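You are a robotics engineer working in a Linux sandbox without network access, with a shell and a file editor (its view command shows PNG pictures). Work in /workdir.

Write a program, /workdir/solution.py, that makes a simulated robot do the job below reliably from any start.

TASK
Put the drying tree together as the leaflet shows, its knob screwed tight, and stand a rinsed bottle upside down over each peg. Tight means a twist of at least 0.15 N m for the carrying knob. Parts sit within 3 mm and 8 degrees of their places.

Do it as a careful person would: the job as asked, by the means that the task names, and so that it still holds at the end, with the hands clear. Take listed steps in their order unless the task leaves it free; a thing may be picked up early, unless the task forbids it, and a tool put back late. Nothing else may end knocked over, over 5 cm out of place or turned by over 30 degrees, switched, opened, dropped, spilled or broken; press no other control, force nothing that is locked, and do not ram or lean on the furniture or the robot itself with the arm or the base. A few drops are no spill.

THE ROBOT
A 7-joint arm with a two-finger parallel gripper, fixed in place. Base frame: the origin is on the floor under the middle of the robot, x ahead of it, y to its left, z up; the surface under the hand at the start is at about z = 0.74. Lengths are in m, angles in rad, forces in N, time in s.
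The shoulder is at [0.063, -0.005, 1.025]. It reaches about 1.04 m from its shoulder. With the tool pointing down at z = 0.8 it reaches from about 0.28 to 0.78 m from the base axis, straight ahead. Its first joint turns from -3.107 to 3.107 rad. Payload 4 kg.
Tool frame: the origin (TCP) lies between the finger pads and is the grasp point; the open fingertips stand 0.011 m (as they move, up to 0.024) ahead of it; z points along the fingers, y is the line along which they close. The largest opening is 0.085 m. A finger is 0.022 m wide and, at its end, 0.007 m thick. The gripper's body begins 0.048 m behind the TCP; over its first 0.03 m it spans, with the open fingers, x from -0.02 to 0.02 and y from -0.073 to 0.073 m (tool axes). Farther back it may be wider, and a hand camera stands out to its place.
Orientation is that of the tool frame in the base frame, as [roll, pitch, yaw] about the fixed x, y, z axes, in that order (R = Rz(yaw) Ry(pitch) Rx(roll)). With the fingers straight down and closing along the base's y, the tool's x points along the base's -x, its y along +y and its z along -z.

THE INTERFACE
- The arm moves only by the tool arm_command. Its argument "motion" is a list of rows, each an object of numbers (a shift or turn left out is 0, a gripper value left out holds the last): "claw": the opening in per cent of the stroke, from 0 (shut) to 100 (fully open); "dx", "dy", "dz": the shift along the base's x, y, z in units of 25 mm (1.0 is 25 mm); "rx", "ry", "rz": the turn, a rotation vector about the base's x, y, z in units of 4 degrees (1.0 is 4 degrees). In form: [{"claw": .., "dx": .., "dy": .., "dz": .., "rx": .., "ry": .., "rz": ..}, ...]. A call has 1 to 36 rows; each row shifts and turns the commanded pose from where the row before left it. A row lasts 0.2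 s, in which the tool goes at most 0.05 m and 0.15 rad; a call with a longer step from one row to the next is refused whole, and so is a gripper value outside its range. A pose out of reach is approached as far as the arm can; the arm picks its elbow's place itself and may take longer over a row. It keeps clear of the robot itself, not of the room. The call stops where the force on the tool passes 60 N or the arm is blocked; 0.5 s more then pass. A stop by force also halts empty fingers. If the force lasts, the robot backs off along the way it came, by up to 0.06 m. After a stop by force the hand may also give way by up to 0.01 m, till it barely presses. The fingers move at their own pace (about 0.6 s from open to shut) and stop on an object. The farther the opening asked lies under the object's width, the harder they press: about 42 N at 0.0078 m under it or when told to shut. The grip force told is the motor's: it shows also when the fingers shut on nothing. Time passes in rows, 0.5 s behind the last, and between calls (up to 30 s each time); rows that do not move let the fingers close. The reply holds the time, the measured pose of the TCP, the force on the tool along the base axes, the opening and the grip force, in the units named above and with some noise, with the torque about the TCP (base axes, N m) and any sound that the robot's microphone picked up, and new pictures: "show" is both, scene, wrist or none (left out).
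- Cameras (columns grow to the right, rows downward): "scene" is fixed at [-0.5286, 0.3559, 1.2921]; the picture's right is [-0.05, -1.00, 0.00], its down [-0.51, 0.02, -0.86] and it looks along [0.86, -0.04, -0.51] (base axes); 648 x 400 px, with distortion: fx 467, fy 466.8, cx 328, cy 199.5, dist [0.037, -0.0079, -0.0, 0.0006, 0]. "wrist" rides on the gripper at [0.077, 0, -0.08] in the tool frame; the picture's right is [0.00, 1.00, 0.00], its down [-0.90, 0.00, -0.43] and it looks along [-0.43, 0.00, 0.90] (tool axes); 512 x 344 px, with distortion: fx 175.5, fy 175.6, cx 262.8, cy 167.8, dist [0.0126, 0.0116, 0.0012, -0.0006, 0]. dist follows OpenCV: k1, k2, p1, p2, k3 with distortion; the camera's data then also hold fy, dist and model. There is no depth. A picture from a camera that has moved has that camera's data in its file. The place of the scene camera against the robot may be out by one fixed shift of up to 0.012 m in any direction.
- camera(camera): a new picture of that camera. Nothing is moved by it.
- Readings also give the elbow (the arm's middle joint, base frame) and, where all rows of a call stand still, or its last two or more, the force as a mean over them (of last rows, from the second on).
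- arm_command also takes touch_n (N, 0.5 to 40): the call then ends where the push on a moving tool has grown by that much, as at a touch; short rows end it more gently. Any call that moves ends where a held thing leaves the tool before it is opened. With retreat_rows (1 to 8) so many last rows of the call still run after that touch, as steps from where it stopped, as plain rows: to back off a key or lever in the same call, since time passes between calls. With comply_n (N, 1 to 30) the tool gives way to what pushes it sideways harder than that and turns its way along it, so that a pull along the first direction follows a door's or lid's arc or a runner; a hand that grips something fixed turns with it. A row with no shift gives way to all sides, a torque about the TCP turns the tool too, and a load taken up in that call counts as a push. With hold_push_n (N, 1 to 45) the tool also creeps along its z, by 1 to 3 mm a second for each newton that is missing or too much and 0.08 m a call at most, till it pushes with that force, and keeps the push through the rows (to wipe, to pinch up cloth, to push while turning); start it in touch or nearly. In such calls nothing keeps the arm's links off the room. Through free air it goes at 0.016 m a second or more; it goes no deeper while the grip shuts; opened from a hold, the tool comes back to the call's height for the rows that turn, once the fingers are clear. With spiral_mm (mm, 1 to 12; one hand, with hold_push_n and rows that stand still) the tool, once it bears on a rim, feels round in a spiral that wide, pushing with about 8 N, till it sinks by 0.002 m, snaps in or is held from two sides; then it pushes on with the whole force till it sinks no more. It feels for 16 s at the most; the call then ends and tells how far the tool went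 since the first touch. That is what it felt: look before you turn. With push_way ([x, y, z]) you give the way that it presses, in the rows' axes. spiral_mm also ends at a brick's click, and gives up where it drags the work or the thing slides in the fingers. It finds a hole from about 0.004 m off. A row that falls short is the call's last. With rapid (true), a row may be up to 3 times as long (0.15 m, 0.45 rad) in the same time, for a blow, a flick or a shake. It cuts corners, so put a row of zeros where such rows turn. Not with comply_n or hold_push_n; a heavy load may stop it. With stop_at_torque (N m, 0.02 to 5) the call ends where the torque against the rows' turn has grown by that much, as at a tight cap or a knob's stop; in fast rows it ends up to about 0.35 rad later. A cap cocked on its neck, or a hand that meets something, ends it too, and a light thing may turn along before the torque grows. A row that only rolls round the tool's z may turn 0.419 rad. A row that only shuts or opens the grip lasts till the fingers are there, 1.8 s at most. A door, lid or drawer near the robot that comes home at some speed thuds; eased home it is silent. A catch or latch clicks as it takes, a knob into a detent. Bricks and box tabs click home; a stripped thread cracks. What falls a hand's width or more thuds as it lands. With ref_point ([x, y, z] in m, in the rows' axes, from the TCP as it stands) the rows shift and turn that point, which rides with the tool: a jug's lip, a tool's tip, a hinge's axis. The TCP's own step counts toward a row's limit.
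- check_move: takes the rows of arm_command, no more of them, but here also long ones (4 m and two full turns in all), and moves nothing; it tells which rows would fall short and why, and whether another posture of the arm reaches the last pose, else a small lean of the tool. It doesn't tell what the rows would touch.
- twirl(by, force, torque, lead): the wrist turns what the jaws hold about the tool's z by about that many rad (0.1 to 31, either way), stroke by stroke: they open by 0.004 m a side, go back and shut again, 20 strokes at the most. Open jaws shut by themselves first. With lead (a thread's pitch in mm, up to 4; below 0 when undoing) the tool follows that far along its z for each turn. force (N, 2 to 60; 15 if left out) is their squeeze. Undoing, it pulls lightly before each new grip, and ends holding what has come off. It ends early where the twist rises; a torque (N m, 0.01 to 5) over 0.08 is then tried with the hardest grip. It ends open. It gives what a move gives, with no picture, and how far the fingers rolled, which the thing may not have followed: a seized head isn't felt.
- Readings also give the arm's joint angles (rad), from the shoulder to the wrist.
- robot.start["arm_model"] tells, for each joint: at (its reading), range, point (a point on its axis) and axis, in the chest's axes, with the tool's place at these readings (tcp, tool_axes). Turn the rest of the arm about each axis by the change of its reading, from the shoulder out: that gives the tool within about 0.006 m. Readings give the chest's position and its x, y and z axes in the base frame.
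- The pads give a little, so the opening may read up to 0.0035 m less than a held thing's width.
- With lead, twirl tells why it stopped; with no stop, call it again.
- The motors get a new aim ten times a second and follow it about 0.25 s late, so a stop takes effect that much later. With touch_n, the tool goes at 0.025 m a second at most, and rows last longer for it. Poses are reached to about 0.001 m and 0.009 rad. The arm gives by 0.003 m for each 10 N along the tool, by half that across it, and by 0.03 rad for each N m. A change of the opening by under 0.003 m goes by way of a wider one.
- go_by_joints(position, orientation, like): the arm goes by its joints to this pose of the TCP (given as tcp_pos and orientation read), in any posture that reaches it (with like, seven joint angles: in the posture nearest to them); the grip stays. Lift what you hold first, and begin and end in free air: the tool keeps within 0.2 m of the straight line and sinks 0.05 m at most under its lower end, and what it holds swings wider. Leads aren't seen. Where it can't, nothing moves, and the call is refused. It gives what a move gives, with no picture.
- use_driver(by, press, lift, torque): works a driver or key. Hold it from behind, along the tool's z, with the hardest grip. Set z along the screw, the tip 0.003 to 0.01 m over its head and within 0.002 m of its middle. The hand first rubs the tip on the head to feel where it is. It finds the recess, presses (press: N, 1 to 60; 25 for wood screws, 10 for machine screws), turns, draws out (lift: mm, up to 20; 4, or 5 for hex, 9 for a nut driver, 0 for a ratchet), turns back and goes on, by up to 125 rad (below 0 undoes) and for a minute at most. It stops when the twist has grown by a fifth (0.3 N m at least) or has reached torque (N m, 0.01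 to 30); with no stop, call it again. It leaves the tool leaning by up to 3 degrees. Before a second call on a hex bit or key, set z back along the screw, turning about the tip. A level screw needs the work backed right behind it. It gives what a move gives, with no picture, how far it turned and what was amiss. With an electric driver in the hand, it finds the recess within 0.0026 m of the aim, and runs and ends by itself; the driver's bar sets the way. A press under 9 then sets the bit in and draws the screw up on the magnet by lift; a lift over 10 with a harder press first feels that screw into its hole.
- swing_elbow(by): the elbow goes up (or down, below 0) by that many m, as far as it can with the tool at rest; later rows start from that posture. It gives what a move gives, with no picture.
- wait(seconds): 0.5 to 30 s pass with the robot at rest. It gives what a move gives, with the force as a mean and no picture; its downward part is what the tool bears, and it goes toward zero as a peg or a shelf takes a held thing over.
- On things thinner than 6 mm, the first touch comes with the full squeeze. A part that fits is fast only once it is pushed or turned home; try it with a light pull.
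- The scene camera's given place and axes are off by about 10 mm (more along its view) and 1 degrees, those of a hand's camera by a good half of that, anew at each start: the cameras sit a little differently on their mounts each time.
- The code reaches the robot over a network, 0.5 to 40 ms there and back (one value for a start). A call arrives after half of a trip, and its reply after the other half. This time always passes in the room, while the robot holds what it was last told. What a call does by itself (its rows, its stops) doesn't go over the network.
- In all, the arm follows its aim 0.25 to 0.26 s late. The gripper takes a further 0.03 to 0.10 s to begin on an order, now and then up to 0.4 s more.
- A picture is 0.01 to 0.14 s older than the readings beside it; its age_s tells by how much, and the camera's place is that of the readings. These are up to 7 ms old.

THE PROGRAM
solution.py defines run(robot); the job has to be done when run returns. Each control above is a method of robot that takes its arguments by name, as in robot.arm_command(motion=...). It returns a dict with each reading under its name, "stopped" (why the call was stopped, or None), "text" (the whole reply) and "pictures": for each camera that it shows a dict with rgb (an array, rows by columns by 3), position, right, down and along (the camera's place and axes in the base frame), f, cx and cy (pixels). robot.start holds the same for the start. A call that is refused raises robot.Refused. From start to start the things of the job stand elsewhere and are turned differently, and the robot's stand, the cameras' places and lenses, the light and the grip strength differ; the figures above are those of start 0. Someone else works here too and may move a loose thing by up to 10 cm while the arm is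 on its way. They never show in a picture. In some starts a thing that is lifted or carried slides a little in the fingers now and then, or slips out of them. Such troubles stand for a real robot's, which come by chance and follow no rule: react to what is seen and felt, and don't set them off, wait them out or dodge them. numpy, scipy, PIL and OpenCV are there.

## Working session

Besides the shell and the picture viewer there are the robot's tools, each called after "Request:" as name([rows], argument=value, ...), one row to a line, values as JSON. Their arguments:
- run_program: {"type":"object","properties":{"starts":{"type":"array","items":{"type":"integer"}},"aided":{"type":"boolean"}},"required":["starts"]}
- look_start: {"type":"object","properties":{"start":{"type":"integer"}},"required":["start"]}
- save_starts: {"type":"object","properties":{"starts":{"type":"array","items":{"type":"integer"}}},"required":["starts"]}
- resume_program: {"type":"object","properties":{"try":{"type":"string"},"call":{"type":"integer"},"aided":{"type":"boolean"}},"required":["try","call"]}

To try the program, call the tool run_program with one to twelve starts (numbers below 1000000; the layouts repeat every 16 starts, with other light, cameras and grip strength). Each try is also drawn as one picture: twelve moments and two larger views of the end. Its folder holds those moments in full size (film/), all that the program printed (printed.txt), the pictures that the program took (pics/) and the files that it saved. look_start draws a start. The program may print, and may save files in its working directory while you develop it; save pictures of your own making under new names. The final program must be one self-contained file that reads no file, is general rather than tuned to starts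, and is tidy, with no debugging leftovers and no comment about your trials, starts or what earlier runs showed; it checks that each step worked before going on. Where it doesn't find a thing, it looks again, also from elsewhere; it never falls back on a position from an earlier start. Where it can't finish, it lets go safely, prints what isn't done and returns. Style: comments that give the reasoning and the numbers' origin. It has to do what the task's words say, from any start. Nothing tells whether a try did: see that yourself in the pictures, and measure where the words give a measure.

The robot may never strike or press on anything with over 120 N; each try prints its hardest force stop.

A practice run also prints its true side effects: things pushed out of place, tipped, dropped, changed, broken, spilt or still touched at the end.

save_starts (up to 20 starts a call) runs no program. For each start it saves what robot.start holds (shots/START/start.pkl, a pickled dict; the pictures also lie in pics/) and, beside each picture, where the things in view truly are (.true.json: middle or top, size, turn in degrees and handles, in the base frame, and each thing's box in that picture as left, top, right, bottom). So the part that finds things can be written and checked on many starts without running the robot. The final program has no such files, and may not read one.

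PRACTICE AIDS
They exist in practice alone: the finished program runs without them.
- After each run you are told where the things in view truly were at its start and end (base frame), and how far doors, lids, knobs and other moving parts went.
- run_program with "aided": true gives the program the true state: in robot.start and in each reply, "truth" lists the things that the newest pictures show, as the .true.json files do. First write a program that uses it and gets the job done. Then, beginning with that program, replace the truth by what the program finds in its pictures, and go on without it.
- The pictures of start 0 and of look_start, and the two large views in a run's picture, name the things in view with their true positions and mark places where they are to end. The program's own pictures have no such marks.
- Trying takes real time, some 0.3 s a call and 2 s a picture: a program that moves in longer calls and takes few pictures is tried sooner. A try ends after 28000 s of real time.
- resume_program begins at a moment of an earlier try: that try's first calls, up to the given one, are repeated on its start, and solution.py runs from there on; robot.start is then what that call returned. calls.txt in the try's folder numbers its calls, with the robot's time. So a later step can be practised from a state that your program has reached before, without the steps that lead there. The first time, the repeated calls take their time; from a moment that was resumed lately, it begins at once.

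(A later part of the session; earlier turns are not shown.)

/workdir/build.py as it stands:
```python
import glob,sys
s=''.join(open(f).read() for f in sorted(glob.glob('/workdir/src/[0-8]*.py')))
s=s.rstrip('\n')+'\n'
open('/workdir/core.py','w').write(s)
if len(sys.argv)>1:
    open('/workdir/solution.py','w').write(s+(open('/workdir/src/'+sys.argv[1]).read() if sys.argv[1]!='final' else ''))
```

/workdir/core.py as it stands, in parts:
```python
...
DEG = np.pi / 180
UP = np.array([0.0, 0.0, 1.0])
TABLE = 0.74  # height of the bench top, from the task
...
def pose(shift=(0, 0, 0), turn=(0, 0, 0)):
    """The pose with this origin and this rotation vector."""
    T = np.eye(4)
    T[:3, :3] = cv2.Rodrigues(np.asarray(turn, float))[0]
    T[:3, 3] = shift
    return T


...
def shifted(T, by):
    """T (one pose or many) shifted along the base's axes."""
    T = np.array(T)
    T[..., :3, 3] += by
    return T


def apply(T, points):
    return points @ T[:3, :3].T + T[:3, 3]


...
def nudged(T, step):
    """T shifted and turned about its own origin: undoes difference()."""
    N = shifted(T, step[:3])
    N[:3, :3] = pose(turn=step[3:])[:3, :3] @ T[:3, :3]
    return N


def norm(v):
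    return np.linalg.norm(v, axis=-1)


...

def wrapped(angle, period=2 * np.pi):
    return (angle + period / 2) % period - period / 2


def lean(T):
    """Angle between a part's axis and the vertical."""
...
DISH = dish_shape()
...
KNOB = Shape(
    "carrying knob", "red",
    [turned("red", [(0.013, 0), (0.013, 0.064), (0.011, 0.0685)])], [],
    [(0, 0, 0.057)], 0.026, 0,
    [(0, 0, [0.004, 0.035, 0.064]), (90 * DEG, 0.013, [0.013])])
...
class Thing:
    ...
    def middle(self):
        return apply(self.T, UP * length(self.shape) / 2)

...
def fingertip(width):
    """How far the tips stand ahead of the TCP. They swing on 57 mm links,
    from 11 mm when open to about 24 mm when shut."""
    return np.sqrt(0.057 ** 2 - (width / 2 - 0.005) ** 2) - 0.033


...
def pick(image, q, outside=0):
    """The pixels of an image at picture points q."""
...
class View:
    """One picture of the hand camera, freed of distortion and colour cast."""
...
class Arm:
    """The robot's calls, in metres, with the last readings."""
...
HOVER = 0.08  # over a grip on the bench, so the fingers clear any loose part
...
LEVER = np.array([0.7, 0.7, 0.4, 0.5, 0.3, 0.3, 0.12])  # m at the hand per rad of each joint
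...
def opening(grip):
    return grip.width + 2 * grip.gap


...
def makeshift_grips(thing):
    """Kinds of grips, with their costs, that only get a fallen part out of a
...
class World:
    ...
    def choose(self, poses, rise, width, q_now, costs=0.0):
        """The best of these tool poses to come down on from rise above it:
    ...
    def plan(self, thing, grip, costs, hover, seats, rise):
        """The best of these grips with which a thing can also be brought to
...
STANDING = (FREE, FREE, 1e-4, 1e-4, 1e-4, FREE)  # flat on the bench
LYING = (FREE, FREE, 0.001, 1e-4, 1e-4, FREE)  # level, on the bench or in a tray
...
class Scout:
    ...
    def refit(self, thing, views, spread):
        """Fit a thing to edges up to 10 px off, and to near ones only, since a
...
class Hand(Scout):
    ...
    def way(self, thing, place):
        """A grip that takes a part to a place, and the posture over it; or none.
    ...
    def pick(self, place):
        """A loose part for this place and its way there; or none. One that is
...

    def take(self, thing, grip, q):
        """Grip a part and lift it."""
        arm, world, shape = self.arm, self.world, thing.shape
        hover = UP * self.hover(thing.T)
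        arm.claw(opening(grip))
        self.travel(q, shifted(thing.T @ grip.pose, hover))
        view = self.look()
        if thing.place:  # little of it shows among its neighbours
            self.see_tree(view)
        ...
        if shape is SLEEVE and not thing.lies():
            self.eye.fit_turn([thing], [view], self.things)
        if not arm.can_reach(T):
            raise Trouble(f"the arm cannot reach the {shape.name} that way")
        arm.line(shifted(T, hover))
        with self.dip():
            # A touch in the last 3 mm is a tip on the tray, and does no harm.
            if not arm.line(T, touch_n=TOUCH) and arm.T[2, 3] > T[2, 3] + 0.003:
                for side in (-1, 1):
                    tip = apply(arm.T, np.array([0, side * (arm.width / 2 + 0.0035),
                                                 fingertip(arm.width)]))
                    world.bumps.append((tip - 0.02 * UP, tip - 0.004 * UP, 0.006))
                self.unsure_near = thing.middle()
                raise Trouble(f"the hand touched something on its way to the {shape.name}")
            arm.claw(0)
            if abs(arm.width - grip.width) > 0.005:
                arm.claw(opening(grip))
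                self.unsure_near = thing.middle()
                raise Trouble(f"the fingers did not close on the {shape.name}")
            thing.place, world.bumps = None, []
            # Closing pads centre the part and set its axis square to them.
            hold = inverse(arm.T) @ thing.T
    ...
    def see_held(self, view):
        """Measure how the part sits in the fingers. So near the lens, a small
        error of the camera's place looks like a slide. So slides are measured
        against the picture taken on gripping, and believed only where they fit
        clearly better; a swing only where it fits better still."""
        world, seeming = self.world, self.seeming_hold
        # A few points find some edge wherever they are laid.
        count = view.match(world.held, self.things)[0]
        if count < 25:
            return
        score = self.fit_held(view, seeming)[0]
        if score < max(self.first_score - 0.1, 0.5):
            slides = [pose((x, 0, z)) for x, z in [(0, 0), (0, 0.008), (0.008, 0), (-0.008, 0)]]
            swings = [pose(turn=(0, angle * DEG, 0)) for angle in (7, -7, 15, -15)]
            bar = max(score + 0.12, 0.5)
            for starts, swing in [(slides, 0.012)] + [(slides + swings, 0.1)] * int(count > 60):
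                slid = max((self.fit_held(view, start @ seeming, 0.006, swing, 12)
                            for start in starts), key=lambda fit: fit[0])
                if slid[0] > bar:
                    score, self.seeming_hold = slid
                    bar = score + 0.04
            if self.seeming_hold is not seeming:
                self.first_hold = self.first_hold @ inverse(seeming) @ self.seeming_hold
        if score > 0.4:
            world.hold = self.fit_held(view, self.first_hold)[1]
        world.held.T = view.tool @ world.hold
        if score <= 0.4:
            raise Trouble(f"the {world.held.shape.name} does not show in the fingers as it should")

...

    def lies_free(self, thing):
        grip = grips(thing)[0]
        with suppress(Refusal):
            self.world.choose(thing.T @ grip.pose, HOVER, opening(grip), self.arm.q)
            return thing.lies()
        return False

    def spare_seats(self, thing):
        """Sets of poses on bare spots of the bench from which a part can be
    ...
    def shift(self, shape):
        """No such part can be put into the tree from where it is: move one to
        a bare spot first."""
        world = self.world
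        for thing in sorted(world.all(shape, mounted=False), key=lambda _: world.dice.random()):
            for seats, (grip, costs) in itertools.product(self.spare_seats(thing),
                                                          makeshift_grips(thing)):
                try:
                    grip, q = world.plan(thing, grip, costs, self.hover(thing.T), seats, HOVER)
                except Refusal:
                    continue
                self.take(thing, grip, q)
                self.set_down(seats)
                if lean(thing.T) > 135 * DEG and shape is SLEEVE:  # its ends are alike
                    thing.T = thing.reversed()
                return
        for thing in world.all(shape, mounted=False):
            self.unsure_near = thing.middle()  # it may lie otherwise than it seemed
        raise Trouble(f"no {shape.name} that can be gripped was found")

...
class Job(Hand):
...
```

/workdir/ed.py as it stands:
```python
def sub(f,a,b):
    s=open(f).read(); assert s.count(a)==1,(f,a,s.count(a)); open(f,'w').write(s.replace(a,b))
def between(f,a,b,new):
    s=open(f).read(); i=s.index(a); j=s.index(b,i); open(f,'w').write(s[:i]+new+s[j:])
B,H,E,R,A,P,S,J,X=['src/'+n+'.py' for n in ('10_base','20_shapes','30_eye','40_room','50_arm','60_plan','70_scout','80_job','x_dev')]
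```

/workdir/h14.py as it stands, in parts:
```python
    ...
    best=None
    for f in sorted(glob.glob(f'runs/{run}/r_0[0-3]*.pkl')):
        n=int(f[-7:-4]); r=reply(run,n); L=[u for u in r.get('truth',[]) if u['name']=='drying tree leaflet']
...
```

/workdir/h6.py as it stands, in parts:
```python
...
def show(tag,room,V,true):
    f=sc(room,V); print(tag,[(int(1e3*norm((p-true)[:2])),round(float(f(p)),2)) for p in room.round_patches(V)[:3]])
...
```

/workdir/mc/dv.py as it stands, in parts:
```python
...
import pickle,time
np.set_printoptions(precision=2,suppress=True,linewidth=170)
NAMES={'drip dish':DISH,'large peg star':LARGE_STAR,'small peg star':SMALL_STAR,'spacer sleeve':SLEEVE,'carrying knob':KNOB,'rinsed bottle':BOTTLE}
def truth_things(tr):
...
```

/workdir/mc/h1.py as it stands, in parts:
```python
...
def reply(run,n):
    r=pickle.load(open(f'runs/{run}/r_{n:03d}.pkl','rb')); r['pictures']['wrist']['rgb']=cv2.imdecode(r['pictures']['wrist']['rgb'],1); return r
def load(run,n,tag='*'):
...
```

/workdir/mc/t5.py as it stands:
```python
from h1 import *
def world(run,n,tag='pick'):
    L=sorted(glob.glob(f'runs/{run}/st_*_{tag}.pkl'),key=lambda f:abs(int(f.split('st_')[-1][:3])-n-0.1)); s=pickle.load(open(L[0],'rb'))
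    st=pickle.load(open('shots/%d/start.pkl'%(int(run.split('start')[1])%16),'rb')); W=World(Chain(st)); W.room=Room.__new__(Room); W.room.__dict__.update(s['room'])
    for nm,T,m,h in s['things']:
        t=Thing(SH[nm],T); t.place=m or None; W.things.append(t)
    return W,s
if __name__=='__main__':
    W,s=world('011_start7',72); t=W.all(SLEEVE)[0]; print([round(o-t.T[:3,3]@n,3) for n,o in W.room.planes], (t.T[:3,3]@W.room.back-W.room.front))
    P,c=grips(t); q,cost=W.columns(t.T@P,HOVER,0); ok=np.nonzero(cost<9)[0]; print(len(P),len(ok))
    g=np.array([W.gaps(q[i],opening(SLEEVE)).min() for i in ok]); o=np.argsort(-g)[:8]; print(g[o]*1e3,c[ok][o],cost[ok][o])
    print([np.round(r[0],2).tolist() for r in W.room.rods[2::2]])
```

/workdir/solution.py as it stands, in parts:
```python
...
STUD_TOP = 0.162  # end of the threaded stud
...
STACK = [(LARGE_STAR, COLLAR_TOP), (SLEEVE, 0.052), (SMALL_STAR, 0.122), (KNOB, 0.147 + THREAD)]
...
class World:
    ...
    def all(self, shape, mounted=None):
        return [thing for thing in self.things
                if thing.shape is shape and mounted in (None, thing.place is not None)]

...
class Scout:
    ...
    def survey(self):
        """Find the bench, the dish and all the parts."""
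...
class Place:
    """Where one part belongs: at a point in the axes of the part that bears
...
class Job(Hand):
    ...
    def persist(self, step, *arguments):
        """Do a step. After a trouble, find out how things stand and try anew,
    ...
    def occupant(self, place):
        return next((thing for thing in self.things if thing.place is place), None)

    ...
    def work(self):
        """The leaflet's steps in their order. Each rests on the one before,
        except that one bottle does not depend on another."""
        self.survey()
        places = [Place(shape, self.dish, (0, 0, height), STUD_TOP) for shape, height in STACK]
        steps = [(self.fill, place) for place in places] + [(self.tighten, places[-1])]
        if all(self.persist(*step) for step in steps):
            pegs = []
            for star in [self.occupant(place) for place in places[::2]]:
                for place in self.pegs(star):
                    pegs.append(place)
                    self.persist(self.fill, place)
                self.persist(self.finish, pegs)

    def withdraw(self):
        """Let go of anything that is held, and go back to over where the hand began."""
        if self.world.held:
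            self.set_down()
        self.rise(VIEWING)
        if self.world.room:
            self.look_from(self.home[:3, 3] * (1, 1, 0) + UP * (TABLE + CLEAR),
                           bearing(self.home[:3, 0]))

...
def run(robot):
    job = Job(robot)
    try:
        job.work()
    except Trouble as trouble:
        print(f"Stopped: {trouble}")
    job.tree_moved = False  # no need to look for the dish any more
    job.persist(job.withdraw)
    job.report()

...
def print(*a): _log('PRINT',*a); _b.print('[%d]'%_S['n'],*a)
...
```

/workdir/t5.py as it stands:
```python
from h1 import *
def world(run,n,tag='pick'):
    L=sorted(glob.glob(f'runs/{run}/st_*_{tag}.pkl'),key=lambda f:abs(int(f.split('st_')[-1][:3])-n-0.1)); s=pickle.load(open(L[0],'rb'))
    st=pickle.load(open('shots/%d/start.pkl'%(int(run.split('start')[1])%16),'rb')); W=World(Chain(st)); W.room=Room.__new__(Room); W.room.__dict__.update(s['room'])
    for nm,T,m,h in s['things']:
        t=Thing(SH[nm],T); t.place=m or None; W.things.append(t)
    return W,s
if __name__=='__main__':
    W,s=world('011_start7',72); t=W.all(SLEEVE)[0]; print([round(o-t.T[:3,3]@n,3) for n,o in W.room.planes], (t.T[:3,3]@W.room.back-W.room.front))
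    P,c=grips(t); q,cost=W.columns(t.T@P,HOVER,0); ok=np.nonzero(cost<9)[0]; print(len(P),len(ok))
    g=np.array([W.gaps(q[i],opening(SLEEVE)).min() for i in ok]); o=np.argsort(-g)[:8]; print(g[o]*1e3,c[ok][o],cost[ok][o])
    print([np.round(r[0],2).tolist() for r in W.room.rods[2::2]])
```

View /workdir/v/m1.png

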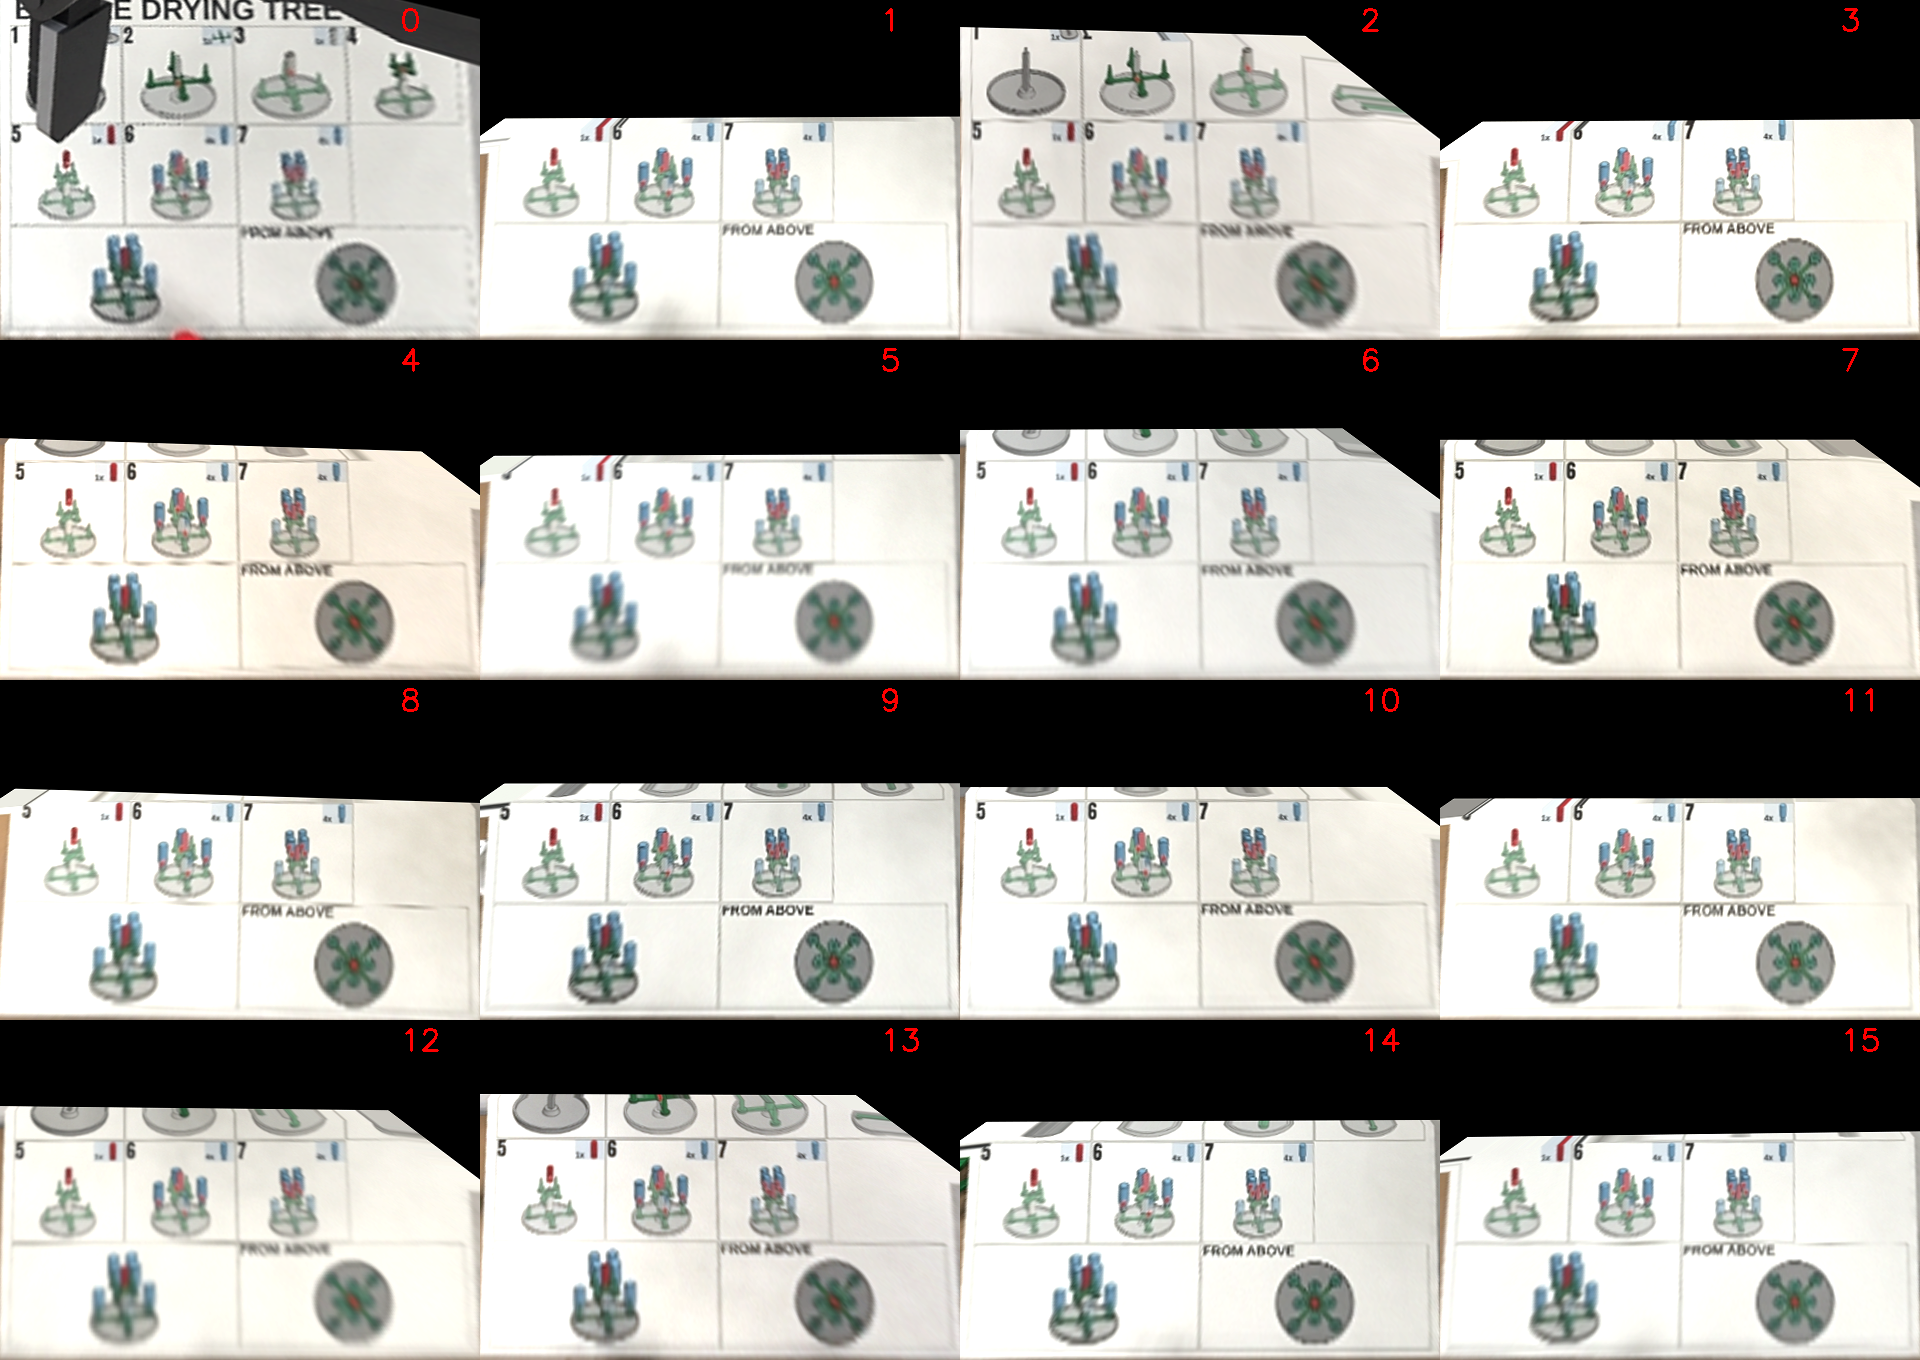

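```bash
cd /workdir && cat > e1.py <<'EOF'
from ed import *
s=open(B).read()
open(B,'w').write('''"""Put the bottle drying tree together and stand a bottle over each peg.

The order is the leaflet's: large star, sleeve, small star, knob (screwed
tight), four lower bottles, four upper bottles.

The hand camera finds the bench, the dish and the parts, and is calibrated on
the dish. For each part a grip is chosen with which the arm can both take it
and put it in place. The part is measured again just before it is gripped, in
the fingers, and once it is let go of; it goes down its post or peg by touch.
A step that fails is tried anew from what the pictures then show.
"""
'''+s)
between(J,'''        self.survey()
        places =''','''    def withdraw''','''        if not self.persist(self.survey):
            return
        places = [Place(shape, self.dish, (0, 0, height), STUD_TOP) for shape, height in STACK]
        steps = [(self.fill, place) for place in places] + [(self.tighten, places[-1])]
        if not all(self.persist(*step) for step in steps):
            return
        pegs = []
        for star in [self.occupant(place) for place in places[::2]]:
            for place in self.pegs(star):
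                pegs.append(place)
                self.persist(self.fill, place)
            self.persist(self.finish, pegs)

''')
sub(J,'''    try:
        job.work()
    except Trouble as trouble:
        print(f"Stopped: {trouble}")
''','''    job.work()
''')
EOF
python3 e1.py && python3 build.py final && awk 'length>100{print FILENAME":"FNR": "length": "$0}' src/[0-8]*.py; cat > lint.py <<'EOF'
import ast,re,collections
s=open('/workdir/solution.py').read(); t=ast.parse(s)
names=collections.Counter(n.id for n in ast.walk(t) if isinstance(n,ast.Name) and isinstance(n.ctx,ast.Load)); attrs=collections.Counter(n.attr for n in ast.walk(t) if isinstance(n,ast.Attribute) and isinstance(n.ctx,ast.Load))
for n in ast.walk(t):
    if isinstance(n,(ast.FunctionDef,ast.ClassDef)) and not names[n.name] and not attrs[n.name] and n.name not in('__init__','run'): print('unused def',n.name)
    if isinstance(n,ast.alias) and not names[(n.asname or n.name)]: print('unused import',n.name)
    if isinstance(n,ast.Attribute) and isinstance(n.ctx,ast.Store) and not attrs[n.attr]: print('unused attr',n.attr,n.lineno)
    if isinstance(n,ast.FunctionDef):
        L={x.id for x in ast.walk(n) if isinstance(x,ast.Name) and isinstance(x.ctx,ast.Load)}
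        for x in ast.walk(n):
            if isinstance(x,ast.Name) and isinstance(x.ctx,ast.Store) and x.id not in L and x.id!='_': print('unused local',n.name,x.id)
        for a in n.args.args:
            if a.arg not in L and a.arg!='self': print('unused arg',n.name,a.arg)
for n in t.body:
    if isinstance(n,ast.Assign):
        for x in ast.walk(n):
            if isinstance(x,ast.Name) and isinstance(x.ctx,ast.Store) and not names[x.id]: print('unused const',x.id)
import builtins
defined={x.id for x in ast.walk(t) if isinstance(x,ast.Name) and isinstance(x.ctx,ast.Store)}|{n.name for n in ast.walk(t) if isinstance(n,(ast.FunctionDef,ast.ClassDef,ast.ExceptHandler))}|{a.arg for a in ast.walk(t) if isinstance(a,ast.arg)}|{a.asname or a.name for a in ast.walk(t) if isinstance(a,ast.alias)}|set(dir(builtins))
print('undefined',[n for n in names if n not in defined]); print(len(s.splitlines()),'lines')
EOF
python3 lint.py; grep -n -i -E "start[s ]|trial|earlier|\brun[s ]|debug|open\(" solution.py | cut -c1-140
```

```text
src/60_plan.py:12: 101: RISE, FOLD, SWEEP = np.array([[0, -1, 0, 0, 0, 1, 0], [0, -1, 0, 1, 0, 0, 0], [1, 0, 0, 0, 0, 0, 0]])
src/60_plan.py:176: 101:                 pair, _ = self.choose(puts[which, seat], rise, width, q_take[which, -1], take[which])
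src/60_plan.py:220: 103:                 gaps = self.gaps(np.linspace(a, b, 2 + int(norm((b - a) * LEVER) / 0.02)), width, True)
src/70_scout.py:281: 101:                 thing.T = nudged(was, np.r_[UP * (TABLE + height - was[2, 3]), np.cross(axis, flat)])
src/80_job.py:233: 102:                  for tilt, height, _ in shape.rests if tilt == 90 * DEG for roll in range(0, 360, 60)]
src/80_job.py:300: 103:             stages = [(z, 0.005) for z in (top - 0.006, top - 0.013, top - 0.026) if 0.003 < z < start]
src/80_job.py:481: 101:             raise Trouble(f"the knob stands {1000 * proud:.0f} mm high; turning ended so: {stopped}")
src/80_job.py:550: 101:         print("Not done: " + "; ".join(undone) if undone else "The tree and all its bottles are up.")
unused def wrapped
undefined []
1975 lines
215:# turn. The knob stands on the start of its thread until it is screwed down.
635:        starts = [thing.T for thing in things]
638:            for thing, T in zip(things, starts):
639:                thing.T = starts[0] @ yawed(angle) @ inverse(starts[0]) @ T
1052:        detours = (start + goal) / 2 + 0.3 * RISE + self.dice.normal(0, 0.4, (30, 7))
1190:        """Pictures to all sides from where the hand starts, which is known to
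1595:            for starts, swing in [(slides, 0.012)] + [(slides + swings, 0.1)] * int(count > 60):
1596:                slid = max((self.fit_held(view, start @ seeming, 0.006, swing, 12)
1597:                            for start in starts), key=lambda fit: fit[0])
1883:            if self.knob_jammed:  # back to the start of the thread
```

```bash
cd /workdir && cat > e1.py <<'EOF'
from ed import *
w='''def wrapped(angle, period=2 * np.pi):
    return (angle + period / 2) % period - period / 2


'''
sub(B,w,'')
s=open(X).read(); open(X,'w').write(s.replace("np.set_printoptions",w.rstrip()+"\nnp.set_printoptions",1))
s=open('dv.py').read(); open('dv.py','w').write(s.replace("np.set_printoptions",w.rstrip()+"\nnp.set_printoptions",1))
sub(P,'''RISE, FOLD, SWEEP = np.array([[0, -1, 0, 0, 0, 1, 0], [0, -1, 0, 1, 0, 0, 0], [1, 0, 0, 0, 0, 0, 0]])
''','''RISE = np.array([0, -1, 0, 0, 0, 1, 0])
FOLD = np.array([0, -1, 0, 1, 0, 0, 0])
SWEEP = np.array([1, 0, 0, 0, 0, 0, 0])
''')
sub(P,'''                pair, _ = self.choose(puts[which, seat], rise, width, q_take[which, -1], take[which])
                return grip._replace(pose=grip.pose[which[pair]]), q_take[which[pair], -1]
''','''                k, _ = self.choose(puts[which, seat], rise, width, q_take[which, -1], take[which])
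                return grip._replace(pose=grip.pose[which[k]]), q_take[which[k], -1]
''')
sub(P,'''                gaps = self.gaps(np.linspace(a, b, 2 + int(norm((b - a) * LEVER) / 0.02)), width, True)
''','''                steps = np.linspace(a, b, 2 + int(norm((b - a) * LEVER) / 0.02))
                gaps = self.gaps(steps, width, True)
''')
sub(S,'''                thing.T = nudged(was, np.r_[UP * (TABLE + height - was[2, 3]), np.cross(axis, flat)])
                spread = LYING if tilt == 90 * DEG else STANDING
                self.refit(thing, views, spread)
''','''                lift = UP * (TABLE + height - was[2, 3])
                thing.T = nudged(was, np.r_[lift, np.cross(axis, flat)])
                self.refit(thing, views, LYING if tilt == 90 * DEG else STANDING)
''')
sub(J,'''                 for tilt, height, _ in shape.rests if tilt == 90 * DEG for roll in range(0, 360, 60)]
''','''                 for tilt, height, _ in shape.rests if tilt == 90 * DEG
                 for roll in range(0, 360, 60)]
''')
sub(J,'''            stages = [(z, 0.005) for z in (top - 0.006, top - 0.013, top - 0.026) if 0.003 < z < start]
''','''            stages = [(z, 0.005) for z in top - np.array([0.006, 0.013, 0.026])
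                      if 0.003 < z < start]
''')
sub(J,'''f"the knob stands {1000 * proud:.0f} mm high; turning ended so: {stopped}"''','''f"the knob is not tight, {1000 * proud:.0f} mm over its seat ({stopped})"''')
sub(J,'''        print("Not done: " + "; ".join(undone) if undone else "The tree and all its bottles are up.")''','''        print("Not done: " + "; ".join(undone) if undone else "The tree and its bottles are up.")''')
sub(J,'''        # A few points find some edge wherever they are laid.
''','''        # A few points find some edge wherever they are laid: it takes 25 to
        # tell a slide, and 60 to tell a swing from one.
''')
sub(J,'''            for starts, swing in [(slides, 0.012)] + [(slides + swings, 0.1)] * int(count > 60):
''','''            searches = [(slides, 0.012), (slides + swings, 0.1)]
            for starts, swing in searches if count > 60 else searches[:1]:
''')
sub(J,'''                for side in (-1, 1):
                    tip = apply(arm.T, np.array([0, side * (arm.width / 2 + 0.0035),
                                                 fingertip(arm.width)]))
                    world.bumps.append((tip - 0.02 * UP, tip - 0.004 * UP, 0.006))
                self.unsure_near = thing.middle()
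''','''                self.note_bumps()
                self.unsure_near = thing.middle()
''')
sub(J,'''    def take(self, thing, grip, q):''','''    def note_bumps(self):
        """Something is in the way under one fingertip or the other. Keep clear
        of both places until a grip has worked."""
        arm = self.arm
        for y in np.array([-1, 1]) * (arm.width / 2 + 0.0035):
            tip = apply(arm.T, np.array([0, y, fingertip(arm.width)]))
            self.world.bumps.append((tip - 0.02 * UP, tip - 0.004 * UP, 0.006))

    def take(self, thing, grip, q):''')
sub(J,'''    def lies_free(self, thing):
''','''    def lies_free(self, thing):
        """Whether a part lies where it can be gripped in the usual way."""
''')
EOF
python3 e1.py && python3 build.py final && awk 'length>100{print FILENAME":"FNR": "length": "$0}' src/[0-8]*.py; python3 lint.py
cat > t25.py <<'EOF'
# bumps: offline, knob beside a tray rim
from t5 import *
for run,n,m in (('015_start13',131,134),('015_start0',124,127)):
    W,s=world(run,n); job=Job.__new__(Job); job.world=W; job.things=W.things; job.dish=W.all(DISH)[0]; job.arm=Arm.__new__(Arm); job.arm.q=s['q']
    eye=load(run,n,'pick')[1]; job.overviews=[View(reply(run,int(f[-7:-4])),eye) for f in sorted(glob.glob(f'runs/{run}/r_0[0-3]*.pkl'))[4:14]]
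    pl=Place(KNOB,job.dish,(0,0,.154),STUD_TOP); t=W.all(KNOB)[0]
    for att in range(6):
        W.doubt=.15*att; c=job.pick(pl); G=c[1] if c else None
        if not c:
            for seats,(g,costs) in itertools.product(job.spare_seats(t),makeshift_grips(t)):
                with suppress(Refusal): G=W.plan(t,g,costs,HOVER,seats,HOVER)[0]; break
        if G is None: print('none'); break
        print(run,att,G.makeshift,G.width,(G.pose[:3,3]*1e3).round(),G.pose[:3,1].round(1))
        job.arm.T=shifted(t.T@G.pose,UP*.009); job.arm.width=opening(G); job.note_bumps()
EOF
OMP_NUM_THREADS=1 python3 t25.py
```

```text
undefined []
1984 lines
015_start13 0 False 0.026 [-17.   0.  60.] [ 0.  1. -0.]
015_start13 1 True 0.026 [-18.   0.  14.] [-0.  1. -0.]
015_start13 2 True 0.026 [-18.   0.  34.] [-0.  1. -0.]
015_start13 3 True 0.0685 [-11.   0.  34.] [0. 0. 1.]
none
015_start0 0 True 0.026 [-20.   0.  40.] [ 0. -1.  0.]
015_start0 1 True 0.026 [-18.   0.  55.] [ 0. -1.  0.]
015_start0 2 True 0.026 [-21.   0.   2.] [ 0. -1.  0.]
015_start0 3 True 0.0685 [-11.   3.  34.] [-0. -0. -1.]
none
```

```bash
cd /workdir && cat > e1.py <<'EOF'
from ed import *
sub(J,'''        for thing in world.all(shape, mounted=False):
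            self.unsure_near = thing.middle()  # it may lie otherwise than it seemed
''','''        for thing in world.all(shape, mounted=False):  # things may lie otherwise than they seemed
            self.unsure_near, world.bumps = thing.middle(), []
''')
EOF
python3 e1.py && python3 build.py final && python3 lint.py && python3 -c "import solution" && rm -rf src_v6 && cp -r src src_v6
```

```text
undefined []
1984 lines
```

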